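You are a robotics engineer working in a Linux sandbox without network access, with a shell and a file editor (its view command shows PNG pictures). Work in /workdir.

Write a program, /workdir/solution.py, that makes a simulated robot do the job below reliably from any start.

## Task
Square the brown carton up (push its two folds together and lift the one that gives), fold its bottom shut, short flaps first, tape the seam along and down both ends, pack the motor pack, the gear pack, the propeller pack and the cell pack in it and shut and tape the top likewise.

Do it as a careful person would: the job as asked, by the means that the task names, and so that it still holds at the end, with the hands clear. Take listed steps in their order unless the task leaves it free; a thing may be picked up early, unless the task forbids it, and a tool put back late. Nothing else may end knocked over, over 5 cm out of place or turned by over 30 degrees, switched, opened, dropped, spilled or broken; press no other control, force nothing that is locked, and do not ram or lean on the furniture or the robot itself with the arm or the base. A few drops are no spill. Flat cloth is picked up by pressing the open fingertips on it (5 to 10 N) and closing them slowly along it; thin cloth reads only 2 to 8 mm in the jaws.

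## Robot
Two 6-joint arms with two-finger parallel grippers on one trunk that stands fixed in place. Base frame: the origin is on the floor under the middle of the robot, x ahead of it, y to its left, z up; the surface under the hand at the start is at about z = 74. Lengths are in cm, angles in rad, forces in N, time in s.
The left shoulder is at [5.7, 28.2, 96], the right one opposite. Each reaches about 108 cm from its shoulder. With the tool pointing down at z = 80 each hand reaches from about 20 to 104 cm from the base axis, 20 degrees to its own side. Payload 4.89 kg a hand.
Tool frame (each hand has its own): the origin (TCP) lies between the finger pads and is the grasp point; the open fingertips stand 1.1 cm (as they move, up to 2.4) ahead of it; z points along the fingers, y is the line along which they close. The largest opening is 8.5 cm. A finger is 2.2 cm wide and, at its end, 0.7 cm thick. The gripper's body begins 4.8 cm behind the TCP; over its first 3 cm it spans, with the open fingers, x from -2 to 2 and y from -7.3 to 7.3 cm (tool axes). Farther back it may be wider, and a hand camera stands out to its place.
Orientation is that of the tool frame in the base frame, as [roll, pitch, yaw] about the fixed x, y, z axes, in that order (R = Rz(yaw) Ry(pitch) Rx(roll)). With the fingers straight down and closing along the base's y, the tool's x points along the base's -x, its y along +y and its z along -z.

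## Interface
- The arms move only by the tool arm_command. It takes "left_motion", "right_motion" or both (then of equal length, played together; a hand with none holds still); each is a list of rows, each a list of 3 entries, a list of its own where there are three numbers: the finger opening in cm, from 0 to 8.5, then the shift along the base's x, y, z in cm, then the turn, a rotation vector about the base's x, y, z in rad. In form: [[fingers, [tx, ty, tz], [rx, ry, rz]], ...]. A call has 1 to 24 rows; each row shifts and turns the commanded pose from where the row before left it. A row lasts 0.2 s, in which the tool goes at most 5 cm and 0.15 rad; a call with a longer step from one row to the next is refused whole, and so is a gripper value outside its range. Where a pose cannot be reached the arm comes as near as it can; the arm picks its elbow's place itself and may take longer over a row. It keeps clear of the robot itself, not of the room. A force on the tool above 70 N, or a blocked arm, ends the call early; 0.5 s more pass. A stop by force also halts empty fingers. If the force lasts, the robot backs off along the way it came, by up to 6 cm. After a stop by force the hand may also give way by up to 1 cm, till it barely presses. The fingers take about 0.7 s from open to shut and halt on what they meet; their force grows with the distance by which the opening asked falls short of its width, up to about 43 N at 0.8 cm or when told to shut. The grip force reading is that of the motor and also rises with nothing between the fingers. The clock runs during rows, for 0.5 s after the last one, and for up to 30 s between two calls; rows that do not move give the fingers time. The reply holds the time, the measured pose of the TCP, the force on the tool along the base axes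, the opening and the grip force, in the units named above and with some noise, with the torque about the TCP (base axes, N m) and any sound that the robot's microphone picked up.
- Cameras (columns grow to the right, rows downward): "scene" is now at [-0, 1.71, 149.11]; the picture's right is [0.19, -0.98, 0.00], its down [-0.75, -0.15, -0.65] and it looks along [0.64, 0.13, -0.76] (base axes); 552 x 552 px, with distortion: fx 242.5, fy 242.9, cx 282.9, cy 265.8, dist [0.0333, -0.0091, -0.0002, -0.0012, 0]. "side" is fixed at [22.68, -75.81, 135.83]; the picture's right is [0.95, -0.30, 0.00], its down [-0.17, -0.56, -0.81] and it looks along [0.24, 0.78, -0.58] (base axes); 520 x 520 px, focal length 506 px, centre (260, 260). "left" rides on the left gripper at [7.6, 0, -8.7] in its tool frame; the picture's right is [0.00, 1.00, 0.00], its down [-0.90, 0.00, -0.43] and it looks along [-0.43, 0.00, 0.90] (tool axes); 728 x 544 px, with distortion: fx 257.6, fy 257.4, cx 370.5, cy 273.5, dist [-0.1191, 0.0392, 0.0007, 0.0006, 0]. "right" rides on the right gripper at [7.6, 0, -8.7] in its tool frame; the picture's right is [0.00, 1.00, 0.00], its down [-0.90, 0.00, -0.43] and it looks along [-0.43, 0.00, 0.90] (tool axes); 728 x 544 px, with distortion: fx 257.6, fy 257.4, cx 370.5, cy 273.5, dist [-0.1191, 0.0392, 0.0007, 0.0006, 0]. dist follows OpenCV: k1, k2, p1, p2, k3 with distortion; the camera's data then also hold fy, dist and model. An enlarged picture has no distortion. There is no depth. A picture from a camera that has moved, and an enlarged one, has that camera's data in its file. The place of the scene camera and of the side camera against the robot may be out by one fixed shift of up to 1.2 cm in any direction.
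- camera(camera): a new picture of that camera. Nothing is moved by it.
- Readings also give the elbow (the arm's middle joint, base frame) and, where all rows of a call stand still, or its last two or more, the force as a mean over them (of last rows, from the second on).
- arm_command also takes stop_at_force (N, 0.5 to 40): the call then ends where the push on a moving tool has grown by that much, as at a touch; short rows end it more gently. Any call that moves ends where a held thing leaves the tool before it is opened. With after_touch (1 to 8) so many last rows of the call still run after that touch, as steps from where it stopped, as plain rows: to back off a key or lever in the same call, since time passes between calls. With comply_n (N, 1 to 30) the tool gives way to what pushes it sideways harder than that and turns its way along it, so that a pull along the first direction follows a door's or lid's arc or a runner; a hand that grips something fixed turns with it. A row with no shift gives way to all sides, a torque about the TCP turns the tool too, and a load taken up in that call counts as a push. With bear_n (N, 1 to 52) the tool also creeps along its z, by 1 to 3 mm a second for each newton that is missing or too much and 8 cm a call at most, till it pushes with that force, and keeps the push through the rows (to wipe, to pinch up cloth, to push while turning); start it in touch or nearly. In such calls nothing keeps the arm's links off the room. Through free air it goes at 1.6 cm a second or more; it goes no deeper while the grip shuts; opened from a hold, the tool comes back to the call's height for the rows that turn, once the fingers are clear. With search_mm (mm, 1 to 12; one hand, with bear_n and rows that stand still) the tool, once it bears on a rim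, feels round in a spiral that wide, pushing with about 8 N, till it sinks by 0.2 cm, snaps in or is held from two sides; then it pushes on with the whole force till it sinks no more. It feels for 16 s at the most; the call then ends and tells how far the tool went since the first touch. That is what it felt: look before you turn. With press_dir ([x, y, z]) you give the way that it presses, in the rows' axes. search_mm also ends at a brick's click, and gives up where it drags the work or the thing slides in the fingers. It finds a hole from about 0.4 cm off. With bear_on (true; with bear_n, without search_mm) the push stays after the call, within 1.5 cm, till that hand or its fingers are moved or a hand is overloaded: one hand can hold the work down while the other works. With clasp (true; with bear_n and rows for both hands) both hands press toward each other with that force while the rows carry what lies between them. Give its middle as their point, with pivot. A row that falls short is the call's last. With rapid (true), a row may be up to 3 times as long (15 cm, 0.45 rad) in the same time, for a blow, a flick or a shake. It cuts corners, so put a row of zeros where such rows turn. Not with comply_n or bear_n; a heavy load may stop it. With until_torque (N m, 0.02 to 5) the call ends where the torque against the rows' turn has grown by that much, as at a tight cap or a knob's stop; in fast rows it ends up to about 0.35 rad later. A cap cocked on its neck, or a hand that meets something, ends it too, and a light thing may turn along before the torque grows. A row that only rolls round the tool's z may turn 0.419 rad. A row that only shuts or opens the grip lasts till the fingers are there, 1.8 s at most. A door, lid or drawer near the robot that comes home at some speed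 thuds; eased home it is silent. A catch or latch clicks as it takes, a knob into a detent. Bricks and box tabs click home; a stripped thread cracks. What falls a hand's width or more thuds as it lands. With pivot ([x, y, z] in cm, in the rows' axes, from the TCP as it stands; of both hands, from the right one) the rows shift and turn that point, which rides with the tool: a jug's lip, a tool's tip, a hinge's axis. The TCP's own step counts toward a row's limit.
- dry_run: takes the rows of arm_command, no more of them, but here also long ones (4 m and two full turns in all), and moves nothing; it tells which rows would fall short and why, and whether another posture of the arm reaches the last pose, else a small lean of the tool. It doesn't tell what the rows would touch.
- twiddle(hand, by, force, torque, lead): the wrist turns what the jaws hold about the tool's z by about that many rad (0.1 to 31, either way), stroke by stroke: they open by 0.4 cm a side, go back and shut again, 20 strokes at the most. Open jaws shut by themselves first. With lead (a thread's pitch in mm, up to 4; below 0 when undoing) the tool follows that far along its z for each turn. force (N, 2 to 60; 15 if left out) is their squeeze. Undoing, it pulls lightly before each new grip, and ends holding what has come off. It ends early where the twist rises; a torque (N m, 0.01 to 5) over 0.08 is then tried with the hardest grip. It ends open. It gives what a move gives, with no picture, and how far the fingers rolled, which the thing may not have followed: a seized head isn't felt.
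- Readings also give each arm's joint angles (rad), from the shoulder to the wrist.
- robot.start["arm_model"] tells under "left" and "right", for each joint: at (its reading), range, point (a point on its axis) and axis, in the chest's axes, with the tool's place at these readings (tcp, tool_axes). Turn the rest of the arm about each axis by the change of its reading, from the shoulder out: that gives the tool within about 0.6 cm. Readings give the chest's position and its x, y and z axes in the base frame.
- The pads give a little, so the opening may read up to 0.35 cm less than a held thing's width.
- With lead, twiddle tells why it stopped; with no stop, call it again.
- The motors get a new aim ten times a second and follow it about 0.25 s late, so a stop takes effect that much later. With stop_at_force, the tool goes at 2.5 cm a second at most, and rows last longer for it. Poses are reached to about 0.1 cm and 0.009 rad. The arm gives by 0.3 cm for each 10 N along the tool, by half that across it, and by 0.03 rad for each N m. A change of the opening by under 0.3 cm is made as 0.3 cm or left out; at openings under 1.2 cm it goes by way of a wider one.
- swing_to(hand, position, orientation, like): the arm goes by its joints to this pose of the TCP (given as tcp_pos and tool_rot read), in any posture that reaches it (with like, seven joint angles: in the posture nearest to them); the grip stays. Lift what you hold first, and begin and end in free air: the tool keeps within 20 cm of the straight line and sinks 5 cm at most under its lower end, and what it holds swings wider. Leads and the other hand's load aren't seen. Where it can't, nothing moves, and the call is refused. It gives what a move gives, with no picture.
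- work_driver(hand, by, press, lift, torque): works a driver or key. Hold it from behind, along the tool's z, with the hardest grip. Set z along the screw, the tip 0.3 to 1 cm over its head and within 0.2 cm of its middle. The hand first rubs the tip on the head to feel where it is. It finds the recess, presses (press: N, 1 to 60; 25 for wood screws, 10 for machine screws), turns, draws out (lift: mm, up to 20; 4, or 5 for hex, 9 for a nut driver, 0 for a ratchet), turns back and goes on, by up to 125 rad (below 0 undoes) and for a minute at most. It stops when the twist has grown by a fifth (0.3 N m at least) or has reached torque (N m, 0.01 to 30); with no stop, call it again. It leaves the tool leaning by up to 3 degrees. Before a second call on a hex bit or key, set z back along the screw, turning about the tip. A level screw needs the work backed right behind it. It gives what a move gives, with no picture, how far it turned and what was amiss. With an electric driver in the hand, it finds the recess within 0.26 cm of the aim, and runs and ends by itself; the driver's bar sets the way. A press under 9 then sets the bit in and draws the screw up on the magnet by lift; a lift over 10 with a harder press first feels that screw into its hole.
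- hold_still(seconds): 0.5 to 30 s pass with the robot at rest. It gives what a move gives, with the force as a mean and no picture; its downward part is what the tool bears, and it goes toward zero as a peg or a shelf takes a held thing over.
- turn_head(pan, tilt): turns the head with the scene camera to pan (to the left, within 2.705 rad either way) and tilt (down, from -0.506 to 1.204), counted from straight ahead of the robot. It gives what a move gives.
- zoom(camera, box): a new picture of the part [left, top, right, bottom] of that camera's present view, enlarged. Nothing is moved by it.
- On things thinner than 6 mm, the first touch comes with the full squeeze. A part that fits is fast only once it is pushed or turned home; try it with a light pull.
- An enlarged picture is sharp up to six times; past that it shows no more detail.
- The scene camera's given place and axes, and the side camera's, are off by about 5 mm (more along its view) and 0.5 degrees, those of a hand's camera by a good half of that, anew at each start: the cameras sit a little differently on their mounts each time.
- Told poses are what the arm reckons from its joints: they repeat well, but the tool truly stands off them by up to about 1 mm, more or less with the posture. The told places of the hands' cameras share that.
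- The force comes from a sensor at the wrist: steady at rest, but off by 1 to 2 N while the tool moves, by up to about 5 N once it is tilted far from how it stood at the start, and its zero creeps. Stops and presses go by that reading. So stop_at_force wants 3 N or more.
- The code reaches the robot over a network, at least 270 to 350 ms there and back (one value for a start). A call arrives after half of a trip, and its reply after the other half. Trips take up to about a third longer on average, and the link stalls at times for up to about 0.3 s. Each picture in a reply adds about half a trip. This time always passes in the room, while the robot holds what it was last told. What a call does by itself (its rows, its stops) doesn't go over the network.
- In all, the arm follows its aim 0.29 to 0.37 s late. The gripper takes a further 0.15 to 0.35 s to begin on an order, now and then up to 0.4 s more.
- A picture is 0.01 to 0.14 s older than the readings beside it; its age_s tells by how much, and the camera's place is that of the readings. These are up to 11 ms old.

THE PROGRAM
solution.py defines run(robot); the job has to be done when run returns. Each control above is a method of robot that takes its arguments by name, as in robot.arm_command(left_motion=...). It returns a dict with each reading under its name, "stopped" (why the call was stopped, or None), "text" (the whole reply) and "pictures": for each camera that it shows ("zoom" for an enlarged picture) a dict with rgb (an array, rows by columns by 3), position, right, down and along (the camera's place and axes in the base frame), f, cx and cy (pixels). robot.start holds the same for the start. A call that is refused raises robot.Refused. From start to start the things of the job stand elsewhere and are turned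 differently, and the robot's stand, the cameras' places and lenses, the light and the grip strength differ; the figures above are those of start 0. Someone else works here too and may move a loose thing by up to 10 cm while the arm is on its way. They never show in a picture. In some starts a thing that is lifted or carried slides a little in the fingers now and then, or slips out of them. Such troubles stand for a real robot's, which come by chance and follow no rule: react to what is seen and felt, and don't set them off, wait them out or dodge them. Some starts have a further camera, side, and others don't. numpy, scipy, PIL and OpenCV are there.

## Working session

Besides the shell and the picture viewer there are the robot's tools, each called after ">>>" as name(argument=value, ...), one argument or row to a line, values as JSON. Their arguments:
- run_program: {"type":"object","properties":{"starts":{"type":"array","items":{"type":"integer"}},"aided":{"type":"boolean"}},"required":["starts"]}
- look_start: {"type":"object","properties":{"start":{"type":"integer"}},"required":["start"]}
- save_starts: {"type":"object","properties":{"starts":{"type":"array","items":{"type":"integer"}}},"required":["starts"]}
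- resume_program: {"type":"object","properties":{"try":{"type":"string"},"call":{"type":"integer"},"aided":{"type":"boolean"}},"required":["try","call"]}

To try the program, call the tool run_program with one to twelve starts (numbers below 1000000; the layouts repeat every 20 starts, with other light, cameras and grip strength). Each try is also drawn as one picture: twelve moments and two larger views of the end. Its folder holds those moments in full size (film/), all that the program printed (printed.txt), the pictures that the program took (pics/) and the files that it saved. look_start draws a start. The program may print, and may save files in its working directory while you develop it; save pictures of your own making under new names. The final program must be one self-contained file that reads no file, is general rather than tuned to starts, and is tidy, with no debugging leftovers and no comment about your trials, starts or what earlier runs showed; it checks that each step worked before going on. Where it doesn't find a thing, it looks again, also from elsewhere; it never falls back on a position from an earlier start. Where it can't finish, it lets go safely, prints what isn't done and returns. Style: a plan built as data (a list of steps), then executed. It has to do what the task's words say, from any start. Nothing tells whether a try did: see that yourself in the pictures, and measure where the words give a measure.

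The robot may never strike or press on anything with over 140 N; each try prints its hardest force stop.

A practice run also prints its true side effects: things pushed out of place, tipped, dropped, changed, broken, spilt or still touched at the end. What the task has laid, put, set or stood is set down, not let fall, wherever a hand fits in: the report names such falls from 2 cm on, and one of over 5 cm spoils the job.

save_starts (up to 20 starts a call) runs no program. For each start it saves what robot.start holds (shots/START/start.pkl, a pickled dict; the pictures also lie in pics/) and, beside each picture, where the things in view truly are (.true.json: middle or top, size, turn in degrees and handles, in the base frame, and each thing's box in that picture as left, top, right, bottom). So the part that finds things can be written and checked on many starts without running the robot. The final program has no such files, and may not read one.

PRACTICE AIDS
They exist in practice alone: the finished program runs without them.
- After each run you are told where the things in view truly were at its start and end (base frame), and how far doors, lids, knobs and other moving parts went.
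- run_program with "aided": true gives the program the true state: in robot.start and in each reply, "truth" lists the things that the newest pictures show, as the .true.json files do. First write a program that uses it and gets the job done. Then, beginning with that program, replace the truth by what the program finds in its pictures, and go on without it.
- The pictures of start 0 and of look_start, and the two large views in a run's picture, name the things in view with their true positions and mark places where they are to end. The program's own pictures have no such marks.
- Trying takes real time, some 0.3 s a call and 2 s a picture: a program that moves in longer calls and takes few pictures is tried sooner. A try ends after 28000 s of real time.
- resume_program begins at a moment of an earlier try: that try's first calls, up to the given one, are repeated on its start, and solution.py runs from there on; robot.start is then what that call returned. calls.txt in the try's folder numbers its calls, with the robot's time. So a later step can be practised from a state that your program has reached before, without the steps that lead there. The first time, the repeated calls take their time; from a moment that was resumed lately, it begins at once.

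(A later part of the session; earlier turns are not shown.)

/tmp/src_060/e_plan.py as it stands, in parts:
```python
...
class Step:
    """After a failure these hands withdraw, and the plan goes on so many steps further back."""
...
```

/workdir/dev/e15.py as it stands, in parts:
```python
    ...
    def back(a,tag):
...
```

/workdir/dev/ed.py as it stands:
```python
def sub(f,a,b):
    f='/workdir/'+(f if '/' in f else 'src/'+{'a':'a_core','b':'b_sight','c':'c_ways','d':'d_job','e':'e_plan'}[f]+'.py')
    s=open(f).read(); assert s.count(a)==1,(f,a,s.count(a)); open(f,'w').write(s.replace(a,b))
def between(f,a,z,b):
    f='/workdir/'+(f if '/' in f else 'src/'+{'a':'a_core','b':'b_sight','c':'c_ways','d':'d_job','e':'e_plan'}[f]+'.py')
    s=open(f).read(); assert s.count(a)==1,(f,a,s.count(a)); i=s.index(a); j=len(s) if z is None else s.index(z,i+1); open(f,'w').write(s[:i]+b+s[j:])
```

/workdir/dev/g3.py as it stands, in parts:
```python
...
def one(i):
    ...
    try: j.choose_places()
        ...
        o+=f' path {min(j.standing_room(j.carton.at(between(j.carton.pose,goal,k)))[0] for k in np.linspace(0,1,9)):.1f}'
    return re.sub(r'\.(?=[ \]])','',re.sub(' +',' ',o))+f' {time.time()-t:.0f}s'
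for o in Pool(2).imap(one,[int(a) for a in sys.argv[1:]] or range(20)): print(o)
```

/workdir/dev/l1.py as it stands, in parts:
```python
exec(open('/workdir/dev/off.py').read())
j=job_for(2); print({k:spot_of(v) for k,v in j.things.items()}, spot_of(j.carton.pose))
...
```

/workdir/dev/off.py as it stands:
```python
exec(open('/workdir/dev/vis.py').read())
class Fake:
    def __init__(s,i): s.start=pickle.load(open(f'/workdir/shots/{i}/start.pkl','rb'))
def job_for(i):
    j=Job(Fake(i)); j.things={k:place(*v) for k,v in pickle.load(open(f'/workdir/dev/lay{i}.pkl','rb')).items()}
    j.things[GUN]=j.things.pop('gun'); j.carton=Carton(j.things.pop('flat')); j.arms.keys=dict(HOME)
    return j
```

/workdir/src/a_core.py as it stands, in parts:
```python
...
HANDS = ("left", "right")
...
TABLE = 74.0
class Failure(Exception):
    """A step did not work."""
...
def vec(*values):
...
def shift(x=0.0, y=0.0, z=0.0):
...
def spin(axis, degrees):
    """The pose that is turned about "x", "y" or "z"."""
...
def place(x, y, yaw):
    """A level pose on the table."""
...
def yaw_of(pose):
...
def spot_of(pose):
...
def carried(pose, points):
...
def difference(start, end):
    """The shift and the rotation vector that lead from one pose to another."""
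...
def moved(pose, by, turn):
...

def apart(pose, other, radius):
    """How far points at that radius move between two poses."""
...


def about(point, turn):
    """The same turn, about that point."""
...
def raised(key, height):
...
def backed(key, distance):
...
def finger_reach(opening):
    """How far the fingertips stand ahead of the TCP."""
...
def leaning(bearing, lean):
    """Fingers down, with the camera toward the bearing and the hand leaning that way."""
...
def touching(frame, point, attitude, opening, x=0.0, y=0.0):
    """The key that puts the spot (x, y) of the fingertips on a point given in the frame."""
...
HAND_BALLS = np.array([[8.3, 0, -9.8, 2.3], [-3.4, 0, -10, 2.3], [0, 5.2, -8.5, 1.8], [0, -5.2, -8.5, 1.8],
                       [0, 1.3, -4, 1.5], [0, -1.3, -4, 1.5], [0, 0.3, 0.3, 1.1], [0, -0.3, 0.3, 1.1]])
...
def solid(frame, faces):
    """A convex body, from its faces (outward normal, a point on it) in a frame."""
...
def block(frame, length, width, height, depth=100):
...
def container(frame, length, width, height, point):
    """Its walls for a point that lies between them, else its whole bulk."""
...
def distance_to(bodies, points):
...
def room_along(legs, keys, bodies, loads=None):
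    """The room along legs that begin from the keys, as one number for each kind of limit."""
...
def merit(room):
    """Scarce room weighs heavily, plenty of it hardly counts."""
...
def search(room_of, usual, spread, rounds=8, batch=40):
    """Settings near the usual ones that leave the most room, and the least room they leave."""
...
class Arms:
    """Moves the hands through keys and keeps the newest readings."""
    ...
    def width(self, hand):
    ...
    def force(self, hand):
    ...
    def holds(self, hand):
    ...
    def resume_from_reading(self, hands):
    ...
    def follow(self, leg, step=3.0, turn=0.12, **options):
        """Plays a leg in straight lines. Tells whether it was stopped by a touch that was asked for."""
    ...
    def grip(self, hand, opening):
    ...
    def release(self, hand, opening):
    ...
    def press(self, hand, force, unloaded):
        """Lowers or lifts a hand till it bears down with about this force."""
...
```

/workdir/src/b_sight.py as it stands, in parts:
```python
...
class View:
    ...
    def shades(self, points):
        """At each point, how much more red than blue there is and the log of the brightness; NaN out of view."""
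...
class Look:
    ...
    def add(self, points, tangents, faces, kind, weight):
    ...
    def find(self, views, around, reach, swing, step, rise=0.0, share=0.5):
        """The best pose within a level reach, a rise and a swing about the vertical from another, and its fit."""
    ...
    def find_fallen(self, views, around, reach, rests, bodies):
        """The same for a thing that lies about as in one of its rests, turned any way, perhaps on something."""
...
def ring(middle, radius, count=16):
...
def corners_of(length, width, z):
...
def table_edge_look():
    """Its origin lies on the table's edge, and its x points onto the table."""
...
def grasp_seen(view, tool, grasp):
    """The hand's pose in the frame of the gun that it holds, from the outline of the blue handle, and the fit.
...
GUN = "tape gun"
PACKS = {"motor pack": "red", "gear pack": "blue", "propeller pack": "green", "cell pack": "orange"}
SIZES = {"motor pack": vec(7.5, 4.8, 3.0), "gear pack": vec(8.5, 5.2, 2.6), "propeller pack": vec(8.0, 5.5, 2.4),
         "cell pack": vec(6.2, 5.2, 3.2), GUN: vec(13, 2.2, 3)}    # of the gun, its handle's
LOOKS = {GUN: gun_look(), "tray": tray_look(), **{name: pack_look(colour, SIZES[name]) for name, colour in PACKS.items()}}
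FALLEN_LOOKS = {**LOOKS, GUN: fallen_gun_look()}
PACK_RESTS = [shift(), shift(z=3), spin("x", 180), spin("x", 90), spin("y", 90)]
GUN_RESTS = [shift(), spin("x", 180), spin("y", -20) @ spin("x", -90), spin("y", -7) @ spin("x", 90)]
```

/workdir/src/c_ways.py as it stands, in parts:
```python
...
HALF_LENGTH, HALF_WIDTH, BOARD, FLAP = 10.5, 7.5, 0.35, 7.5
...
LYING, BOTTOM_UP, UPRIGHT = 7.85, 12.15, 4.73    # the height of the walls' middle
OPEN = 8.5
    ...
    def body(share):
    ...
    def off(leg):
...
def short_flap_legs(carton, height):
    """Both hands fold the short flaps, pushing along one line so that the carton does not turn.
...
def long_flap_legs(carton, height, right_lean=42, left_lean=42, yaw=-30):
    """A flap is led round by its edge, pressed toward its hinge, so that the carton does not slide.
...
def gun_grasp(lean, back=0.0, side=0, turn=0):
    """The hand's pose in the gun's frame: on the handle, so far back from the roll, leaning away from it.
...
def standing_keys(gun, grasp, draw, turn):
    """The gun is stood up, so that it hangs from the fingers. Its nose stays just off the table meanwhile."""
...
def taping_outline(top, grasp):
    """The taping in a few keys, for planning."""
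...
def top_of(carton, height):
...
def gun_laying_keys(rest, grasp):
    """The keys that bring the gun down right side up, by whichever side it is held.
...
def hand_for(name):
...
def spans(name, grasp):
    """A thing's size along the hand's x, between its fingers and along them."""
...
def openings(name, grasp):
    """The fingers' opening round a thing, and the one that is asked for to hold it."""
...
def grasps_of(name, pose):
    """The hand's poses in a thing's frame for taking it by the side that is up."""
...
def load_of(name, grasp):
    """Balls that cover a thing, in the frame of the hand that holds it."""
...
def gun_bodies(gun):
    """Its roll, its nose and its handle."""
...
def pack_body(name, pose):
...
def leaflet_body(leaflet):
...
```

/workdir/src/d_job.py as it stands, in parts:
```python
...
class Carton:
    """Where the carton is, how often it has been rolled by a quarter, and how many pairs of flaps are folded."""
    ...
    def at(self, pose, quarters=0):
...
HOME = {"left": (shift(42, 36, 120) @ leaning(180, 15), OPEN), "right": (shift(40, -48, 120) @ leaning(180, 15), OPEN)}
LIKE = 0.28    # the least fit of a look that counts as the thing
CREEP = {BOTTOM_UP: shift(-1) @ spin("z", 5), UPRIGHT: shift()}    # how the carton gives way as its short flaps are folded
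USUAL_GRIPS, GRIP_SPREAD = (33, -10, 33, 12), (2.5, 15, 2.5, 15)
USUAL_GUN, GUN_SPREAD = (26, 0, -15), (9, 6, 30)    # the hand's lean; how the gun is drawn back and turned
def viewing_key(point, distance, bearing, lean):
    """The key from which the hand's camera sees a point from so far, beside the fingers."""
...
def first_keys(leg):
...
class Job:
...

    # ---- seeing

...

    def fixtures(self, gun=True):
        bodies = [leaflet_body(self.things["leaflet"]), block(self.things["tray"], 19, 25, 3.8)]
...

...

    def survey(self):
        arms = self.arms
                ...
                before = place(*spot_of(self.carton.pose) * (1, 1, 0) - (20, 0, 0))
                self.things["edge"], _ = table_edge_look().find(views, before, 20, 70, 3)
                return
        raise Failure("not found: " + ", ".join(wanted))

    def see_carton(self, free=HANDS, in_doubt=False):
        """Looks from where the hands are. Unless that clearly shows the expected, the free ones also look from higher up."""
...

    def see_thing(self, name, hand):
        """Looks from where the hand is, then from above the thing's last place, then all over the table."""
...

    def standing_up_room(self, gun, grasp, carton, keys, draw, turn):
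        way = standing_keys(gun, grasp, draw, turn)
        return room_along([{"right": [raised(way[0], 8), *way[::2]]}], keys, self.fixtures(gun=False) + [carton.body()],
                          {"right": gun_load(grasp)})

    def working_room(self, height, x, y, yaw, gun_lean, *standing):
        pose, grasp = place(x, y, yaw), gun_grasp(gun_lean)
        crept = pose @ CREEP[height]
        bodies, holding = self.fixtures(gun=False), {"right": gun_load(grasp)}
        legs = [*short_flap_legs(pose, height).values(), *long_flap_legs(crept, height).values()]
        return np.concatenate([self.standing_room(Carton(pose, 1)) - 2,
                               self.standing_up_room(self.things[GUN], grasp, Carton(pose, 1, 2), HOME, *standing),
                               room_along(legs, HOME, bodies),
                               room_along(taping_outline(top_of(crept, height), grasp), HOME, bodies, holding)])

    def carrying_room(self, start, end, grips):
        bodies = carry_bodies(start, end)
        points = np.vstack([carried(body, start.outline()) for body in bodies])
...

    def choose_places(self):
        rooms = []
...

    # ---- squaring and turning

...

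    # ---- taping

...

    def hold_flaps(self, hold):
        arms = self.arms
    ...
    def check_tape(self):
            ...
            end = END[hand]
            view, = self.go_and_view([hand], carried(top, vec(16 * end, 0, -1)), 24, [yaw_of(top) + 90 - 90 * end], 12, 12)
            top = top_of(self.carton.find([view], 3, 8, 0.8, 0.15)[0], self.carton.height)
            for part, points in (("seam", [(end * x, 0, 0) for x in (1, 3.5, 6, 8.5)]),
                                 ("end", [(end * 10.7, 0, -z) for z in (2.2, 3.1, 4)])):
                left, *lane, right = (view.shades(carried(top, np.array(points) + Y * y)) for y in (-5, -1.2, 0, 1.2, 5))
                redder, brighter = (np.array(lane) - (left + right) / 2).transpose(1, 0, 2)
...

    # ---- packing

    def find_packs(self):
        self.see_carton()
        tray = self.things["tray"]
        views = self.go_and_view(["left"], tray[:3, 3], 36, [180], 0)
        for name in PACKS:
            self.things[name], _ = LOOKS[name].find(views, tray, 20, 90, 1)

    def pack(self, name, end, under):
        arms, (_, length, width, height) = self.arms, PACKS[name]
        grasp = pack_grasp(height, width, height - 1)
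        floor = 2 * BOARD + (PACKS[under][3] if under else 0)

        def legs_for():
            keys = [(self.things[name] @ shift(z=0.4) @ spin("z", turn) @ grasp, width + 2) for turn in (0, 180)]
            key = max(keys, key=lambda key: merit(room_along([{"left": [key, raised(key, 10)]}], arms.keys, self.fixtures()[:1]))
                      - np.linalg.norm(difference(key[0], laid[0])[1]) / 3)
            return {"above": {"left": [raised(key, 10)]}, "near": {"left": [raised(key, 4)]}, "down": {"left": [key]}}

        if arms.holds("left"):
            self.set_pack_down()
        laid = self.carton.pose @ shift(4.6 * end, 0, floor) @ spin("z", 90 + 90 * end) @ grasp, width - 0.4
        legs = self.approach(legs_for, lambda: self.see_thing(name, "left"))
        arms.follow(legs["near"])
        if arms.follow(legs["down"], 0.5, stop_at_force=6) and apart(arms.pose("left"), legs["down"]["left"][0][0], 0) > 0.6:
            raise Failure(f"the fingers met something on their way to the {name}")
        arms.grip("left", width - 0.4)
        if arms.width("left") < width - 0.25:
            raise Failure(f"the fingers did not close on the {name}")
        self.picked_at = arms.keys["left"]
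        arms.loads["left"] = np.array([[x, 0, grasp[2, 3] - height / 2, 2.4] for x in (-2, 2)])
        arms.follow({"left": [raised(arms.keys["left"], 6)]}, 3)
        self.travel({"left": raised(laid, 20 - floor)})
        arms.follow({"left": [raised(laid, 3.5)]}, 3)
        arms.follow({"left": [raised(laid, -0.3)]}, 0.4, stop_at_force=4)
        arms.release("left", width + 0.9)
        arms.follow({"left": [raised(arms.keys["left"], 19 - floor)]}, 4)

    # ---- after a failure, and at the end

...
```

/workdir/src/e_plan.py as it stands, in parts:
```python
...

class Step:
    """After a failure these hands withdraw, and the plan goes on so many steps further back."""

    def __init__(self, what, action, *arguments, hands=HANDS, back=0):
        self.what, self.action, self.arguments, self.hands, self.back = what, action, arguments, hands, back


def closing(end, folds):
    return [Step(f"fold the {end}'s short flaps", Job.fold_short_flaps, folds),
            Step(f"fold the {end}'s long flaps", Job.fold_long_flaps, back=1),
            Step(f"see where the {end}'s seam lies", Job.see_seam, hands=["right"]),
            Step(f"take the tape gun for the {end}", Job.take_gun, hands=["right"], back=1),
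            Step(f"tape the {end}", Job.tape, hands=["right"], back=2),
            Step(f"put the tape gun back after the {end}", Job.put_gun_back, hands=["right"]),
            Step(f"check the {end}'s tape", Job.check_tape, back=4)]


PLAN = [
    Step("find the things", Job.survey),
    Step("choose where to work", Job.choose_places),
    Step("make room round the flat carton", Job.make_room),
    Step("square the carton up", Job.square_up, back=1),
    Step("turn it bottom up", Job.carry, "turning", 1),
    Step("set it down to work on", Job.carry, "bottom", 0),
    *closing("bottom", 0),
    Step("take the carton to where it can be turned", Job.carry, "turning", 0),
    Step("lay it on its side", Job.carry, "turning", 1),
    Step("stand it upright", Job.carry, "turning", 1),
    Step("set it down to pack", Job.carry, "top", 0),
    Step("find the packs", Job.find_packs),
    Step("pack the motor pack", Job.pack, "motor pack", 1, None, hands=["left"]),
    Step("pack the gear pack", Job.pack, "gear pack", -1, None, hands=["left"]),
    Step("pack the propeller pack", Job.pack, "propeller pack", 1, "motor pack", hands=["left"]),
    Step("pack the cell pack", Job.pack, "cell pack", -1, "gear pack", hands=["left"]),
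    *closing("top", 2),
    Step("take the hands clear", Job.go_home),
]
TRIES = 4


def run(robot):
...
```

```bash
cd /workdir; cat > /tmp/e.py <<'E'
exec(open('/workdir/dev/ed.py').read())
sub('d','''LIKE = 0.28    # the least fit of a look that counts as the thing
''','''LIKE, FAINTLY_LIKE = 0.28, 0.18    # the least fit of a look that counts as the thing
TIGHT = -0.6    # the least room that will do, since balls overstate the hands
STACK = 8.2    # how high the packs may be piled
''')
between('d','def apart(pose, other, radius):','    # ---- seeing','''def lying_flat(name, pose):
    """The nearest pose in which a thing lies on the table, right side up."""
    return place(*spot_of(pose)) @ shift(z=-FALLEN_LOOKS[name].points[:, 2].min())


def lies_flat(name, pose):
    return apart(pose, lying_flat(name, pose), 10) < 0.1


class Job:
    """Things are where they were last seen or put, but those that are held or may have moved are unsure."""

    def __init__(self, robot):
        self.robot, self.arms = robot, Arms(robot)
        self.things, self.unsure, self.homes, self.places, self.carton, self.table = {}, set(), {}, {}, None, None
        self.held, self.grasp, self.picked_at = None, None, None
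        self.mounts = {hand: (np.zeros(3), 0.0) for hand in HANDS}
        self.unloaded = None    # while the left hand holds the flaps down, what it read when it was free

    # ---- what is in the way

    def fixtures(self, *but):
        bodies = {"leaflet": [leaflet_body(self.things["leaflet"])], "tray": [block(self.things["tray"], 19, 25, 3.8)],
                  GUN: gun_bodies(self.things[GUN])}
        return [body for name in bodies if name not in (*but, *self.unsure) for body in bodies[name]]

    def obstacles(self, *but):
        return self.fixtures(*but) + [self.carton.body()]

    def surroundings(self, name):
        if name not in PACKS:
            return self.obstacles(name)
        middle, others = self.things[name][:3, 3], PACKS.keys() & self.things.keys() - {name, *self.unsure}
        return (self.fixtures("tray") + [pack_body(other, self.things[other]) for other in others]
                + container(self.things["tray"], 19, 25, 1.4, middle) + container(self.carton.pose, 21.7, 15.7, 15, middle))

    def table_room(self, points):
        return -distance_to([self.table], points).max()

    def above(self, key, height):
        """The key raised by so much, or as far as is needed to be above a carton that is close by."""
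        if self.carton and distance_to([self.carton.body()], key[0][:3, 3]) < 5:
            height = max(height, TABLE + self.carton.height + self.carton.over + 5 - key[0][2, 3])
        return raised(key, height)

    def travel(self, goals, *pace):
        self.arms.travel(goals, self.obstacles(), *pace)

''')
between('d','    def fixtures(self, gun=True):','    def survey','''    def go_and_view(self, hands, point, distance, bearings, lean, leeway=(45, 10)):
        """Views of a point from these hands, each from about its bearing; none if there is no room for that."""
        def keys(farther, *settings):
            return {hand: viewing_key(point, distance + max(0, farther), *settings[2 * i:2 * i + 2]) for i, hand in enumerate(hands)}

        def room_of(*settings):
            return room_along([{hand: [key] for hand, key in keys(*settings).items()}], self.arms.keys, self.obstacles())

        def room_and_sight(*settings):
            lines = np.vstack([np.linspace(point, carried(pose, HAND_BALLS[0, :3]), 10)[2:] for pose, _ in keys(*settings).values()])
            return np.append(room_of(*settings), distance_to(screens, lines).clip(-1).min())

        screens = self.fixtures("tray", GUN) + container(self.carton.pose, 21.7, 15.7, self.carton.height + self.carton.over, point)
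        settings, _ = search(room_and_sight, [0] + [value for bearing in bearings for value in (bearing, lean)],
                             [6, *leeway * len(hands)], 5, 30)
        if room_of(*settings).min() < TIGHT:
            return []
        self.travel(keys(*settings))
        return self.views(*hands)

''')
sub('d','''                self.things["edge"], _ = table_edge_look().find(views, before, 20, 70, 3)
                return
''','''                self.things["edge"], _ = table_edge_look().find(views, before, 20, 70, 3)
                along = [carried(np.linalg.inv(self.things["edge"]), pose[:3, 3])[1] for pose in self.things.values()]
                self.table = solid(self.things["edge"], [(-X, 0 * X), (Y, Y * (max(along) + 18)), (-Y, Y * (min(along) - 14))])
                return
''')
between('d','    def see_thing(self, name, hand):','    def standing_up_room','''    def search_for(self, name):
        """Looks from high above its last place, then round the carton, and at what it finds from two sides."""
        hand, look, last = [hand_for(name)], FALLEN_LOOKS[name], self.things[name][:3, 3]
        rests, unlike = (GUN_RESTS, self.fixtures(GUN)) if name == GUN else (PACK_RESTS, self.fixtures("tray"))
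        self.unsure.add(name)
        for point, reach in [(last, 14), (last, 32), *((point, 26) for point in carried(self.carton.pose, ring((0, 0, 0), 20, 4)))]:
            views = self.go_and_view(hand, vec(*point[:2], TABLE + 2), 45, [180], 0, (45, 22))
            pose, fit = look.find_fallen(views, point, reach, rests, unlike)
            if fit < 0.5 * FAINTLY_LIKE:
                continue
            middle = carried(pose, look.points.mean(0))
            views = [view for bearing in (120, 240) for view in self.go_and_view(hand, middle, 30, [bearing], 15, (30, 20))]
            pose, fit = look.find_fallen(views, middle, 4, rests, unlike)
            if fit > FAINTLY_LIKE:
                flat, fit = LOOKS[name].find(views, lying_flat(name, pose), 1.5, 5, 0.4)
                self.things[name] = flat if fit > LIKE and apart(pose, flat, 12) < 2.6 else pose
                self.unsure.remove(name)
                return
        raise Failure(f"the {name} is not to be seen")

    def see_thing(self, name):
        """Looks from where the hand is, and searches unless that shows about the expected. Tells how far it has moved."""
        known = self.things[name]
        look, like = (LOOKS[name], LIKE) if name == GUN and lies_flat(name, known) else (FALLEN_LOOKS[name], FAINTLY_LIKE)
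        pose, fit = look.find(self.views(hand_for(name)), known, 3, 10, 0.5, share=0.4)
        if name in self.unsure or fit < like or apart(pose, known, 5) > 2.8:
            self.search_for(name)
        else:
            self.things[name] = pose
        return np.linalg.norm(carried(self.things[name] - known, look.points.mean(0)))

    def approach(self, legs_for, see):
        """Goes to where the legs begin, and again till a look from there shows nothing new."""
        change = math.inf
        for _ in range(5):
            legs = legs_for()
            self.travel(first_keys(next(iter(legs.values()))))
            if change < 2:
                return legs
            change = see()
        raise Failure("what the hands went for is not where they looked for it")

    # ---- taking, setting down and sliding things

    def grasps_with_room(self, name, pose, bodies):
        """Pairs of room and grasp, for a thing in this pose."""
        bodies = bodies + gun_bodies(pose)[:2] if name == GUN else bodies
        keys = [((pose @ grasp, openings(name, grasp)[0]), grasp) for grasp in grasps_of(name, pose)]
        return [(room_along([{hand_for(name): [key, backed(key, 5), self.above(backed(key, 5), 5)]}], self.arms.keys, bodies), grasp)
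                for key, grasp in keys]

    def room_to_take(self, name, pose):
        return max(room.min() for room, _ in self.grasps_with_room(name, pose, self.surroundings(name)))

    def take(self, name, choose):
        """Grips a thing. Choose gives a grasp, and the room that it leaves, for where the thing lies now."""
        arms, hand = self.arms, hand_for(name)

        def legs_for():
            self.grasp, room = choose()
            if room < TIGHT:
                raise Failure(f"there is no room to take the {name} where it lies")
            key = self.things[name] @ self.grasp, openings(name, self.grasp)[0]
            return {"above": {hand: [self.above(backed((key[0], OPEN), 5), 5)]}, "near": {hand: [backed(key, 5)]}, "down": {hand: [key]}}

        legs = self.approach(legs_for, lambda: self.see_thing(name))
        self.homes.setdefault(name, self.things[name])
        self.unsure.add(name)
        arms.follow(legs["near"])
        if arms.follow(legs["down"], 0.5, stop_at_force=8) and apart(arms.pose(hand), legs["down"][hand][0][0], 0) > 0.6:
            raise Failure(f"the fingers met something on their way to the {name}")
        arms.grip(hand, openings(name, self.grasp)[1])
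        if abs(arms.width(hand) - spans(name, self.grasp)[1]) > 0.6 or arms.width(hand) < arms.keys[hand][1] + 0.15:
            raise Failure(f"the fingers did not close on the {name}")
        self.held, self.picked_at, arms.loads[hand] = name, arms.keys[hand], load_of(name, self.grasp)

    def set_down(self, key, slack=3.0):
        """Lowers what is held till it bears on something, at most so far above the key, lets go of it and leaves."""
        arms, name, hand = self.arms, self.held, hand_for(self.held)
        if not arms.follow({hand: [raised(key, -2.5)]}, 0.45, stop_at_force=8 if name == GUN else 4):
            raise Failure(f"there is nothing to set the {name} on")
        if arms.pose(hand)[2, 3] > key[0][2, 3] + slack:
            raise Failure(f"something is in the {name}'s way")
        self.things[name], self.held = arms.pose(hand) @ np.linalg.inv(self.grasp), None
        self.unsure.remove(name)
        arms.release(hand, openings(name, self.grasp)[0])
        near = backed(arms.keys[hand], 5)
        arms.follow({hand: [near, self.above(near, 5)]}, 3)

    def empty_hands(self):
        """Takes what is held back to where it came from."""
        if self.held and self.picked_at is None:
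            self.lay_gun_down()
        elif self.held:
            self.travel({hand_for(self.held): raised(self.picked_at, 20)}, 3, 0.1)
            self.set_down(self.picked_at, 20)

    def drag(self, hand, outline, bodies, room_at, usual, spread):
        """Presses the shut fingers on what has this outline, and draws it by about the usual shift to where it has room.

        Gives the shift, or None if there is no room for any.
        """
        arms, top = self.arms, vec(*outline.mean(0)[:2], outline[:, 2].max())

        def keys(x, y, bearing, lean):
            return [touching(shift(*top), at, leaning(bearing, lean), 0) for at in ((0, 0, 2), (0, 0, 0), (x, y, 0))]

        def room_of(x, y, *attitude):
            way, passing = keys(x, y, *attitude), np.vstack([outline + vec(x, y, 0) * share for share in (0.4, 0.7, 1)])
            return np.append(room_along([{hand: [self.above(way[0], 6), *way]}], arms.keys, bodies),
                             [room_at(shift(x, y)), 3 * distance_to(bodies, passing).min() + 1, self.table_room(passing)])

        (x, y, *attitude), room = search(room_of, (*usual, 180, 5), (spread, spread, 60, 16))
        if room < TIGHT:
            return None
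        near, *_ = keys(x, y, *attitude)
        self.travel({hand: self.above(near, 6)})
        arms.follow({hand: [near]})
        unloaded = arms.force(hand)
        if not arms.follow({hand: [raised(near, TABLE - top[2] - 2)]}, 0.3, stop_at_force=3):
            raise Failure(f"the {hand} hand found nothing to press on")
        for share in np.linspace(0, 1, 2 + int(math.hypot(x, y) / 5), endpoint=False):
            arms.press(hand, 10, unloaded)
            arms.follow({hand: [(shift(x, y, 0) @ arms.keys[hand][0], 0)]} if False else {}, 1)
        return shift(x, y)

    def slide_free(self, name):
        """Draws a thing away from what keeps the fingers from it. Tells whether that could be done."""
        pose = self.things[name]
        by = self.drag(hand_for(name), carried(pose, FALLEN_LOOKS[name].points[::3]), self.surroundings(name),
                       lambda by: self.room_to_take(name, by @ pose), (0, 0), 7 if name == GUN else 4)
        if by is not None:
            self.things[name] = by @ pose
            self.search_for(name)
        return by is not None

    def slide_tray(self, goal):
        for _ in range(3):
            tray = self.things["tray"]
            by, _ = difference(tray, goal)
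            if np.linalg.norm(by) < 2.5:
                return
            self.drag("left", carried(tray, np.array(corners_of(19, 25, 1.4))), self.obstacles("tray"), lambda by: 5, by[:2], 0.1)
            pose, fit = LOOKS["tray"].find(self.go_and_view(["left"], goal[:3, 3], 45, [180], 0), goal, 22, 40, 2)
            if fit < LIKE:
                raise Failure("the tray is not to be seen")
            self.things["tray"] = pose
        raise Failure("the tray does not slide to its place")

    def slide_tray_aside(self):
        if "tray" in self.places:
            self.homes.setdefault("tray", self.things["tray"])
            self.slide_tray(self.places["tray"])

    def slide_tray_back(self):
        """The carton, which stands there, is slid away first."""
        if "tray" in self.places:
            self.see_carton()
            outline = carried(self.carton.pose @ shift(z=self.carton.height), self.carton.outline())
            home = [block(self.homes["tray"], 19, 25, 20)]
            if distance_to(home, outline).min() < 2:
                self.drag("right", outline, self.fixtures(), lambda by: distance_to(home, carried(by, outline)).min() - 3, (0, 0), 12)
                self.see_carton(in_doubt=True)
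            self.slide_tray(self.homes["tray"])

    # ---- choosing places

    def standing_room(self, carton):
        """The carton's room among the other things, and on the table."""
        points = carried(carton.pose @ shift(z=carton.height), carton.outline())
        return vec(distance_to(self.fixtures(), points).min() - 1, self.table_room(points) + 1)

''')
sub('d','''        for share in np.linspace(0, 1, 2 + int(math.hypot(x, y) / 5), endpoint=False):
            arms.press(hand, 10, unloaded)
            arms.follow({hand: [(shift(x, y, 0) @ arms.keys[hand][0], 0)]} if False else {}, 1)
        return shift(x, y)
''','''        arms.press(hand, 10, unloaded)
        arms.follow({hand: [(shift(x, y) @ arms.keys[hand][0], 0.0)]}, 0.8)
        arms.follow({hand: [raised(arms.keys[hand], 1), self.above(arms.keys[hand], 8)]})
        return shift(x, y)
''')
sub('d','''                self.drag("right", outline, self.fixtures(), lambda by: distance_to(home, carried(by, outline)).min() - 3, (0, 0), 12)
                self.see_carton(in_doubt=True)
''','''                by = self.drag("right", outline, self.fixtures(), lambda by: distance_to(home, carried(by, outline)).min() - 3, (0, 0), 12)
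                if by is None:
                    raise Failure("there is no other place for the carton")
                self.carton = self.carton.at(by @ self.carton.pose)
                self.see_carton(in_doubt=True)
''')
between('d','    def standing_up_room','    def carrying_room','''    def standing_up_room(self, gun, grasp, carton, keys, draw, turn):
        way = standing_keys(gun, grasp, draw, turn)
        return room_along([{"right": [raised(way[0], 8), *way[::2]]}], keys, self.fixtures(GUN) + [carton.body()],
                          {"right": load_of(GUN, grasp)})

    def working_room(self, height, x, y, yaw, gun_lean, *standing):
        """A gun that is out of reach counts for little, since it can be fetched."""
        pose, grasp = place(x, y, yaw), gun_grasp(gun_lean)
        crept = pose @ CREEP[height]
        bodies, holding = self.fixtures(GUN), {"right": load_of(GUN, grasp)}
        legs = [*short_flap_legs(pose, height).values(), *long_flap_legs(crept, height).values()]
        return np.concatenate([self.standing_room(Carton(pose, 1)) - 2,
                               self.standing_up_room(self.things[GUN], grasp, Carton(pose, 1, 2), HOME, *standing).clip(TIGHT),
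                               room_along(legs, HOME, bodies),
                               room_along(taping_outline(top_of(crept, height), grasp), HOME, bodies, holding)])

''')
between('d','    def choose_places(self):','    # ---- squaring and turning','''    def room_at_best_places(self):
        rooms = []
        for name, height, yaw in (("bottom", BOTTOM_UP, 52), ("top", UPRIGHT, 57)):
            settings, room = search(lambda *settings: self.working_room(height, *settings),
                                    (49, -19, yaw, *USUAL_GUN), (8, 11, 15, *GUN_SPREAD))
            self.places[name] = place(*settings[:3])
            rooms.append(room)
        settings, room = search(self.turning_room, (*settings[:2], 92, *USUAL_GRIPS * 2), (7, 9, 15, *GRIP_SPREAD * 2), 10)
        self.places["turning"] = place(*settings[:3])
        return min(room, *rooms)

    def choose_places(self):
        """If the tray is in the way, it gets a place farther from the table's edge for the time being."""
        tray, room = self.things["tray"], self.room_at_best_places()
        if room < -1.5:
            self.things["tray"] = self.places["tray"] = shift(*20 * self.things["edge"][:3, 0]) @ tray
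            room, self.things["tray"] = self.room_at_best_places(), tray
        if room < -1.5:
            raise Failure("there is no room to work on the carton")

''')
between('d','    # ---- taping','    def hold_flaps','''    # ---- handling the tape gun

    def see_grasp(self):
        """Looks at how the gun sits in the fingers now."""
        grasp, fit = grasp_seen(self.views("right")[0], self.arms.pose("right"), self.grasp)
        if fit < 0.35:
            raise Failure("the gun does not sit in the fingers as it should")
        self.grasp, self.arms.loads["right"] = grasp, load_of(GUN, grasp)

    def standing_way(self, gun, grasp):
        """The best draw and turn for standing the gun up from this pose, and the room that they leave."""
        return search(lambda *standing: self.standing_up_room(gun, grasp, self.carton, self.arms.keys, *standing),
                      USUAL_GUN[1:], GUN_SPREAD[1:], 4, 20)

    def taping_grasp(self):
        """The grasp by which the gun is best stood up and used, and the room that it has for being stood up."""
        keys, gun, top = self.arms.keys, self.things[GUN], top_of(self.carton.pose, self.carton.height)

        def room_of(lean, *standing):
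            grasp = gun_grasp(lean)
            return np.append(self.standing_up_room(gun, grasp, self.carton, keys, *standing),
                             room_along(taping_outline(top, grasp), keys, self.fixtures(GUN), {"right": load_of(GUN, grasp)}))

        grasp = gun_grasp(search(room_of, USUAL_GUN, GUN_SPREAD, 5, 24)[0][0])
        return grasp, self.standing_way(gun, grasp)[1] if lies_flat(GUN, gun) else -math.inf

    def best_rest(self, grasp, at_home):
        """Where the gun, held by this grasp, is best laid down, and the room for that."""
        def room_of(x, y, yaw):
            rest, keys = place(x, y, yaw), self.arms.keys
            way, outline = gun_laying_keys(rest, grasp), carried(rest, FALLEN_LOOKS[GUN].points[::3])
            room = room_along([{"right": [raised(way[0], 7), *way[::2], backed(way[-1], 5)]}], keys, self.obstacles(GUN))
            if at_home:
                return room
            return np.concatenate([room, [distance_to(self.obstacles(GUN), outline).min() - 3, self.table_room(outline) - 1],
                                   self.standing_up_room(rest, gun_grasp(USUAL_GUN[0]), self.carton, keys, *USUAL_GUN[1:])])

        spot, room = search(room_of, spot_of(self.homes.get(GUN, self.things[GUN])), [0.1] * 3 if at_home else (22, 12, 35), 6, 24)
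        return place(*spot), room

    def move_gun(self, at_home):
        """Takes it however it lies, and lays it right side up where it belongs, or else where it can be stood up."""
        def choose():
            grasps = self.grasps_with_room(GUN, self.things[GUN], self.surroundings(GUN))
            grasps.sort(key=lambda entry: -merit(entry[0]))
            rooms = [np.append(room, self.best_rest(grasp, at_home)[1]) for room, grasp in grasps[:5]]
            best = max(range(len(rooms)), key=lambda i: merit(rooms[i]))
            return grasps[best][1], rooms[best].min()

        if self.room_to_take(GUN, self.things[GUN]) < TIGHT and not self.slide_free(GUN):
            raise Failure("the hand cannot get at the gun's handle")
        self.take(GUN, choose)
        rest, _ = self.best_rest(self.grasp, at_home)
        way = gun_laying_keys(rest, self.grasp)
        self.arms.follow({"right": [raised(self.arms.keys["right"], 9)]}, 2)
        self.travel({"right": raised(way[0], 7)}, 3, 0.1)
        self.arms.follow({"right": [raised(way[0], 3), *way[1:-1]]}, 1.2, 0.06)
        self.set_down(way[-1])
        self.things[GUN] = rest
        self.see_thing(GUN)

    def ready_gun(self):
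        """Sees to it that the gun lies flat where the right hand can stand it up."""
        self.empty_hands()
        if GUN in self.unsure:
            self.search_for(GUN)
        for _ in range(3):
            if self.taping_grasp()[1] > TIGHT:
                return
            self.move_gun(at_home=False)
        raise Failure("the tape gun does not come to lie as it should")

    def take_gun(self):
        arms = self.arms
        self.take(GUN, self.taping_grasp)
        self.see_grasp()
        self.picked_at = None
        standing, _ = self.standing_way(self.things[GUN], self.grasp)
        arms.follow({"right": standing_keys(arms.pose("right") @ np.linalg.inv(self.grasp), self.grasp, *standing)}, 2, 0.1)
        arms.follow({"right": [raised(arms.keys["right"], 3)]})

    def lay_gun_down(self):
        """Where it belongs if it can be laid there from hanging, else where it was taken from."""
        for rest in (self.homes[GUN], self.things[GUN]):
            standing, room = self.standing_way(rest, self.grasp)
            if room > TIGHT:
                break
        self.travel({"right": raised(standing_keys(rest, self.grasp, *standing)[-1], 3)}, 3, 0.1)
        try:
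            self.see_grasp()
            doubt = 0
        except Failure:
            doubt = 9    # the gun is levelled this much higher, and the table then rights it in the fingers
        way = standing_keys(rest, self.grasp, *standing)
        self.arms.follow({"right": [raised(key, doubt) for key in way[::-1]] + way[:1]}, 2, 0.1)
        self.set_down((rest @ self.grasp, 0.0))
        self.things[GUN] = rest

    def put_gun_back(self):
        """Fetches it if it then lies out of its place."""
        self.empty_hands()
        self.see_thing(GUN)
        for _ in range(3):
            if apart(self.homes[GUN] @ shift(9), self.things[GUN] @ shift(9), 8) < 3.5:
                return
            self.move_gun(at_home=lies_flat(GUN, self.things[GUN]))
        raise Failure("the tape gun does not stay in its place")

    # ---- taping

    def see_seam(self):
        self.see_carton(["right"], np.linalg.norm(difference(self.carton.pose, self.arms.pose("right"))[0][:2]) > 15)

''')
sub('d','''            view, = self.go_and_view([hand], carried(top, vec(16 * end, 0, -1)), 24, [yaw_of(top) + 90 - 90 * end], 12, 12)
            top = top_of(self.carton.find([view], 3, 8, 0.8, 0.15)[0], self.carton.height)
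''','''            views = self.go_and_view([hand], carried(top, vec(16 * end, 0, -1)), 24, [yaw_of(top) + 90 - 90 * end], 12, (12, 10))
            if not views:
                raise Failure(f"the {hand} hand has no room to look at it")
            top = top_of(self.carton.find(views, 3, 8, 0.8, 0.15)[0], self.carton.height)
''')
sub('d','(view.shades(','(views[0].shades(')
between('d','    # ---- packing',None,'''    # ---- packing

    def pack_grasp(self, name):
        """The best grasp, and its room. One across the pack's width and with little turning to the carton is preferred."""
        def worth(room, grasp):
            _, turn = difference(self.things[name] @ grasp, self.carton.pose @ leaning(90 + 90 * PACK_ENDS[name], 0))
            return merit(room) - np.linalg.norm(turn) / 3 - spans(name, grasp)[1] / 2 - 100 * (room.min() < TIGHT)

        room, grasp = max(self.grasps_with_room(name, self.things[name], self.surroundings(name)), key=lambda entry: worth(*entry))
        return grasp, room.min()

    def is_packed(self, name):
        x, y, z = carried(np.linalg.inv(self.carton.pose) @ self.things[name], LOOKS[name].points).T
        return abs(x).max() < HALF_LENGTH + 0.7 and abs(y).max() < HALF_WIDTH + 0.7 and z.max() < 2 * BOARD + STACK

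    def tip_over(self, name):
        """Leans a pack that stands on edge till it comes to lie flat."""
        arms = self.arms
        self.take(name, lambda: self.pack_grasp(name))
        (pose, opening), (_, across, height) = arms.keys["left"], spans(name, self.grasp)
        ways = [(pose @ about((0, side * across / 2, finger_reach(across) + height - 3), spin("x", 42 * side)), opening) for side in (1, -1)]
        key = max(ways, key=lambda key: merit(room_along([{"left": [key]}], arms.keys, self.surroundings(name))))
        arms.follow({"left": [raised(arms.keys["left"], 2), raised(key, 2)]}, 1.5)
        self.set_down(key)
        self.search_for(name)

    def ready_pack(self, name):
        """Looks at this pack and those that follow it, and sees to it that this one lies flat and free."""
        self.empty_hands()
        tray = self.things["tray"]
        views = self.go_and_view(["left"], tray[:3, 3], 36, [180], 0)
        for other in set(list(PACKS)[list(PACKS).index(name):]) - self.unsure:
            pose, fit = LOOKS[other].find(views, tray @ shift(z=0.4 + SIZES[other][2] / 2), 20, 90, 1)
            self.things[other] = pose if fit > FAINTLY_LIKE else self.things.get(other, tray)
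            if fit <= FAINTLY_LIKE:
                self.unsure.add(other)
        if name in self.unsure:
            self.search_for(name)
        for _ in range(3):
            grasp, room = self.pack_grasp(name)
            if room > TIGHT and spans(name, grasp)[2] > 4:
                self.tip_over(name)
            elif room > TIGHT or not self.slide_free(name):
                return

    def pack(self, name):
        """One that has fallen into the carton is laid properly too, if the fingers can get at it."""
        def key_at(height):
            pose, _ = touching(self.carton.pose, (4.6 * PACK_ENDS[name], 0, 2 * BOARD + height + 1),
                               leaning(90 + 90 * PACK_ENDS[name], 0), spans(name, self.grasp)[1])
            return pose, openings(name, self.grasp)[1]

        if self.is_packed(name) and self.pack_grasp(name)[1] < TIGHT:
            return
        self.take(name, lambda: self.pack_grasp(name))
        self.arms.follow({"left": [self.above(self.arms.keys["left"], 7)]})
        self.approach(lambda: {"above": {"left": [key_at(19)]}}, lambda: self.see_carton(["right"]))
        self.arms.follow({"left": [key_at(STACK)]})
        self.set_down(key_at(0), STACK - SIZES[name][2])
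        self.see_thing(name)
        if not self.is_packed(name):
            raise Failure(f"the {name} does not lie in the carton")

    # ---- after a failure, and at the end

    def withdraw(self, hands):
        """Opens the hands that hold nothing, and takes them up and away from the work."""
        arms = self.arms
        arms.resume_from_reading(HANDS)
        if self.held and not arms.holds(hand_for(self.held)):
            self.things[self.held], self.held = arms.pose(hand_for(self.held)), None
        for hand in hands:
            if hand == "left":
                self.unloaded = None
            if not arms.holds(hand):
                arms.grip(hand, min(OPEN, arms.width(hand) + 1.5))
        arms.follow({hand: [raised(backed(arms.keys[hand], 1.5), 1.5), self.above(backed(arms.keys[hand], 4), 9)] for hand in hands}, 2)

    def let_go(self):
        self.empty_hands()
        self.withdraw(HANDS)

    def go_home(self):
        self.travel(HOME)
''')
sub('d','''STACK = 8.2    # how high the packs may be piled
''','''STACK = 8.2    # how high the packs may be piled
PACK_ENDS = dict(zip(PACKS, (1, -1, 1, -1)))    # they make two piles, one toward each end of the carton
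''')
between('e','class Step:',None,'''class Step:
    """After a failure these hands withdraw, and the plan goes on so many steps further back."""

    def __init__(self, what, action, *arguments, hands=HANDS, back=0, needed=True):
        self.what, self.action, self.arguments = what, action, arguments
        self.hands, self.back, self.needed = hands, back, needed


def closing(end, folds):
    return [Step(f"have the tape gun at hand for the {end}", Job.ready_gun),
            Step(f"fold the {end}'s short flaps", Job.fold_short_flaps, folds),
            Step(f"fold the {end}'s long flaps", Job.fold_long_flaps, back=1),
            Step(f"have the tape gun at hand while holding the {end}", Job.ready_gun, back=3),
            Step(f"see where the {end}'s seam lies", Job.see_seam, hands=["right"]),
            Step(f"take the tape gun for the {end}", Job.take_gun, hands=["right"], back=2),
            Step(f"tape the {end}", Job.tape, hands=["right"], back=3),
            Step(f"put the tape gun back after the {end}", Job.put_gun_back, hands=["right"], needed=False),
            Step(f"check the {end}'s tape", Job.check_tape, back=5)]


def packing(name):
    return [Step(f"have the {name} at hand", Job.ready_pack, name, hands=["left"]),
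            Step(f"pack the {name}", Job.pack, name, hands=["left"], back=1)]


PLAN = [
    Step("find the things", Job.survey),
    Step("choose where to work", Job.choose_places),
    Step("slide the tray aside if it is in the way", Job.slide_tray_aside),
    Step("make room round the flat carton", Job.make_room),
    Step("square the carton up", Job.square_up, back=1),
    Step("turn it bottom up", Job.carry, "turning", 1),
    Step("set it down to work on", Job.carry, "bottom", 0),
    *closing("bottom", 0),
    Step("take the carton to where it can be turned", Job.carry, "turning", 0),
    Step("lay it on its side", Job.carry, "turning", 1),
    Step("stand it upright", Job.carry, "turning", 1),
    Step("set it down to pack", Job.carry, "top", 0),
    *(step for name in PACKS for step in packing(name)),
    *closing("top", 2),
    Step("slide the tray back if it was moved", Job.slide_tray_back, needed=False),
    Step("take the hands clear", Job.go_home),
]
TRIES = 5


def run(robot):
    job, number, failures, undone = Job(robot), 0, [0] * len(PLAN), []
    while number < len(PLAN):
        step = PLAN[number]
        try:
            step.action(job, *step.arguments)
            number += 1
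        except (Failure, robot.Refused) as failure:
            print(f"Could not {step.what}: {failure}.")
            failures[number] += 1
            with suppress(Failure, robot.Refused):
                job.withdraw(step.hands)
            if failures[number] < TRIES:
                number -= step.back
                continue
            with suppress(Failure, robot.Refused):
                job.let_go()
            given_up = PLAN[number:] if step.needed else [step]
            undone += [step.what for step in given_up]
            number += len(given_up)
    print("Not done: " + "; ".join(undone) + "." if undone else "Done.")
''')
E
python3 /tmp/e.py; grep -n "gun_load\|gun=False" src/*.py
cat > /tmp/e.py <<'E'
exec(open('/workdir/dev/ed.py').read())
sub('dev/off.py','j.arms.keys=dict(HOME)','''j.arms.keys=dict(HOME)
    j.packs={k:j.things.pop(k) for k in PACKS if k in j.things}
    along = [carried(np.linalg.inv(j.things["edge"]), pose[:3, 3])[1] for pose in j.things.values()]
    j.table = solid(j.things["edge"], [(-X, 0 * X), (Y, Y * (max(along) + 18)), (-Y, Y * (min(along) - 14))])''')
E
python3 /tmp/e.py
cat > dev/l2.py <<'E'
exec(open('/workdir/dev/off.py').read())
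for i in map(int,sys.argv[1:]):
    j=job_for(i); t=time.time(); R=[]; f=j.room_at_best_places; j.room_at_best_places=lambda: (R.append(f()),R[-1])[1]
    try: j.choose_places()
    except Failure as e: print(e)
    o=f'{i} rooms {np.round(R,1)} '+' '.join(str(spot_of(p).round().astype(int)) for p in j.places.values())
    if 'tray' in j.places: j.things['tray']=j.places['tray']
    for w,c in (('bottom',(1,0)),('top',(3,2))):
        j.carton=Carton(j.places[w],*c); g,r=j.taping_grasp(); o+=f' gun {np.degrees(np.arcsin(g[0,2])):.0f} {r:.1f}'
    for k,p in j.packs.items(): j.things[k]=p@shift(z=0.4+SIZES[k][2]/2)
    o+=' packs '+' '.join(f'{r:.1f}/{spans(k,g)[1]:.1f}' for k in j.packs for g,r in [j.pack_grasp(k)])
    print(o,f'{time.time()-t:.0f}s',flush=True)
E
export OMP_NUM_THREADS=1; python3 dev/l2.py 0 1 2 3 4 5 6 7 8 9 > /tmp/a.txt 2>&1 & python3 dev/l2.py 10 11 12 13 14 15 16 17 18 19 > /tmp/b.txt 2>&1; wait; cat /tmp/a.txt /tmp/b.txt
```

```text
0 rooms [-0.6] [ 47 -20  57] [ 45 -19  62] [ 51 -22  94] gun 9 1.2 gun 11 0.7 packs 0.7/4.8 0.6/5.2 0.6/5.5 0.6/5.2 9s
1 rooms [2.2] [ 50 -18  52] [ 50 -18  58] [ 55 -14 106] gun 18 2.2 gun 21 2.2 packs 0.7/4.8 0.6/5.2 0.6/5.5 0.6/5.2 10s
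2 rooms [-5.6 -0.6] [49  2 40] [50  2 45] [54  2 85] [  74   23 -167] gun 42 -20.2 gun 42 -20.2 packs 0.7/4.8 -3.7/5.2 -2.3/5.5 -3.2/5.2 16s
3 rooms [2.2] [ 53 -20  49] [ 54 -19  54] [ 59 -16 100] gun 26 2.2 gun 25 2.2 packs 0.8/4.8 0.6/5.2 0.6/5.5 0.6/5.2 9s
4 rooms [2.2] [ 51 -18  53] [ 51 -17  59] [ 52 -13 100] gun 27 2.2 gun 28 2.2 packs 0.7/4.8 0.6/5.2 0.6/5.5 0.6/5.2 11s
5 rooms [2.2] [ 51 -23  49] [ 51 -22  55] [ 55 -24  95] gun 21 2.2 gun 25 2.2 packs 0.7/4.8 0.6/5.2 0.6/5.5 0.6/6.2 10s
6 rooms [1.2] [ 55 -27  49] [ 57 -30  52] [ 60 -32  88] gun 30 2.2 gun 27 2.2 packs 0.7/4.8 0.6/5.2 0.6/5.5 0.6/5.2 8s
7 rooms [-1.] [ 44 -20  56] [ 42 -21  59] [ 48 -29  87] gun 16 2.2 gun 23 1.4 packs 0.7/4.8 0.6/5.2 0.6/5.5 0.6/5.2 11s
8 rooms [2.2] [ 52 -21  50] [ 52 -22  56] [ 55 -23  89] gun 28 2.2 gun 27 2.2 packs 0.7/4.8 0.6/5.2 0.6/5.5 0.7/6.2 10s
9 rooms [2.2] [ 50 -23  50] [ 50 -22  55] [ 53 -23  95] gun 26 2.2 gun 26 2.2 packs 0.7/4.8 0.6/5.2 0.6/5.5 0.7/6.2 8s
10 rooms [2.2] [ 54 -20  47] [ 55 -20  53] [ 58 -20  97] gun 32 2.2 gun 29 2.2 packs 0.7/4.8 0.6/5.2 0.6/5.5 0.6/5.2 9s
11 rooms [1.7] [ 48 -19  57] [ 48 -24  58] [ 50 -27  87] gun 26 2.2 gun 29 2.2 packs 0.7/4.8 0.6/5.2 0.6/5.5 0.6/5.2 9s
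12 rooms [1.6] [ 49 -22  53] [ 53 -30  51] [ 56 -27  91] gun 24 2.2 gun 26 2.2 packs 0.7/4.8 0.6/5.2 0.6/5.5 0.6/5.2 9s
13 rooms [2.2] [ 49 -19  50] [ 46 -23  58] [ 54 -23  95] gun 13 2.2 gun 12 2.2 packs 0.7/4.8 0.6/5.2 0.6/5.5 1.6/6.2 9s
14 rooms [2.2] [ 51 -27  48] [ 52 -29  51] [ 60 -28  96] gun 22 2.2 gun 22 2.2 packs 0.7/4.8 0.6/5.2 0.6/5.5 0.7/6.2 8s
15 rooms [2.2] [ 52 -24  48] [ 53 -26  50] [ 56 -26  94] gun 27 2.2 gun 26 2.2 packs 0.7/4.8 0.6/5.2 0.6/5.5 0.7/6.2 8s
16 rooms [0.5] [ 51 -16  53] [ 53 -17  55] [ 56 -16 100] gun 28 2.2 gun 26 2.2 packs 0.7/4.8 0.6/5.2 0.6/5.5 0.8/6.2 10s
17 rooms [2.2] [ 50 -21  52] [ 50 -21  56] [ 53 -22  89] gun 24 2.2 gun 29 2.2 packs 0.7/4.8 0.6/5.2 0.6/5.5 0.6/5.2 13s
18 rooms [1.4] [ 45 -19  58] [ 44 -22  59] [ 47 -29  89] gun 25 2.2 gun 30 2.2 packs 0.7/4.8 0.6/5.2 0.6/5.5 0.6/6.2 8s
19 rooms [2.2] [ 51 -18  51] [ 50 -17  63] [ 57 -15 101] gun 16 2.2 gun 18 2.2 packs 0.7/4.8 0.6/5.2 0.6/5.5 0.6/5.2 8s
```

```bash
cd /workdir; cat > /tmp/e.py <<'E'
exec(open('/workdir/dev/ed.py').read())
sub('d','''        return np.concatenate([self.standing_room(Carton(pose, 1)) - 2,
                               self.standing_up_room(self.things[GUN], grasp, Carton(pose, 1, 2), HOME, *standing).clip(TIGHT),
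                               room_along(legs, HOME, bodies),
''','''        for_gun = self.standing_up_room(self.things[GUN], grasp, Carton(pose, 1, 2), HOME, *standing)
        return np.concatenate([self.standing_room(Carton(pose, 1)) - 2, np.maximum(for_gun, -np.tanh(abs(for_gun) / 2)),
                               room_along(legs, HOME, bodies),
''')
sub('dev/l2.py',"    if 'tray' in j.places: j.things['tray']=j.places['tray']\n","    if 'tray' in j.places: j.packs={k:j.places['tray']@np.linalg.inv(j.things['tray'])@p for k,p in j.packs.items()}; j.things['tray']=j.places['tray']\n")
sub('dev/l2.py',"for i in map","""_s=search
def search(f,*a,**k):
    s,m=_s(f,*a,**k)
    if m<1 and len(s)>5: print('   ',s.round(),f(*s).round(1)[f(*s)<1.5],np.nonzero(f(*s)<1.5)[0])
    return s,m
for i in map""")
E
python3 /tmp/e.py; export OMP_NUM_THREADS=1; python3 dev/l2.py 0 2 > /tmp/a.txt 2>&1 & python3 dev/l2.py 7 16 > /tmp/b.txt 2>&1; wait; cat /tmp/a.txt /tmp/b.txt
```

```text
    [ 45. -19.  63.  24.  -1. -11.] [-0.9 -1. ] [2 3]
0 rooms [-1.] [ 44 -14  57] [ 45 -19  63] [ 51 -22  94] gun 8 1.4 gun 10 0.9 packs 0.7/4.8 0.6/5.2 0.6/5.5 0.6/5.2 12s
    [ 47.  -4.  45.  26.   2. -27.] [-5.5 -4.9 -1.  -1.  -1.   1.1] [ 0  1  2  3  5 21]
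    [53. -9. 48. 28.  2. -7.] [-5.6 -4.9 -1.  -1.  -1.  -2.4] [ 0  1  2  3  5 22]
    [ 65. -14.  94.  33. -11.  33.   2.  33. -11.  31.  12.] [-1.8  0.7 -0.6 -2.5 -1.8  0.7 -1.9 -1.4 -1.8] [ 0  1  2  3  4  5 15 18 25]
    [48.  3. 42. 25.  3. 33.] [ 0.7 -1.  -1. ] [1 2 5]
    [ 49.   3.  49.  28.   4. -64.] [ 0.9 -1.  -1. ] [1 2 5]
2 rooms [-5.6 -1. ] [48  3 42] [49  3 49] [54  3 83] [  74   23 -167] gun 42 -20.2 gun 42 -20.2 packs 0.7/4.8 0.6/5.2 0.6/5.5 0.6/5.2 17s
    [ 41. -20.  64.  18.  -0.   6.] [0.7] [22]
    [ 46. -31.  90.  33.  -9.  32.  21.  33.  -6.  31.  20.] [ 1.3 -1.1] [12 22]
7 rooms [-1.1] [ 44 -19  57] [ 41 -20  64] [ 46 -31  90] gun 16 2.2 gun 18 2.2 packs 0.7/4.8 0.6/5.2 0.6/5.5 0.6/5.2 11s
    [ 56. -16. 100.  32.  -6.  32.   9.  31. -10.  31.  -2.] [0.5] [22]
16 rooms [0.5] [ 51 -16  53] [ 53 -17  55] [ 56 -16 100] gun 28 2.2 gun 26 2.2 packs 0.7/4.8 0.6/5.2 0.6/5.5 0.8/6.2 8s
```

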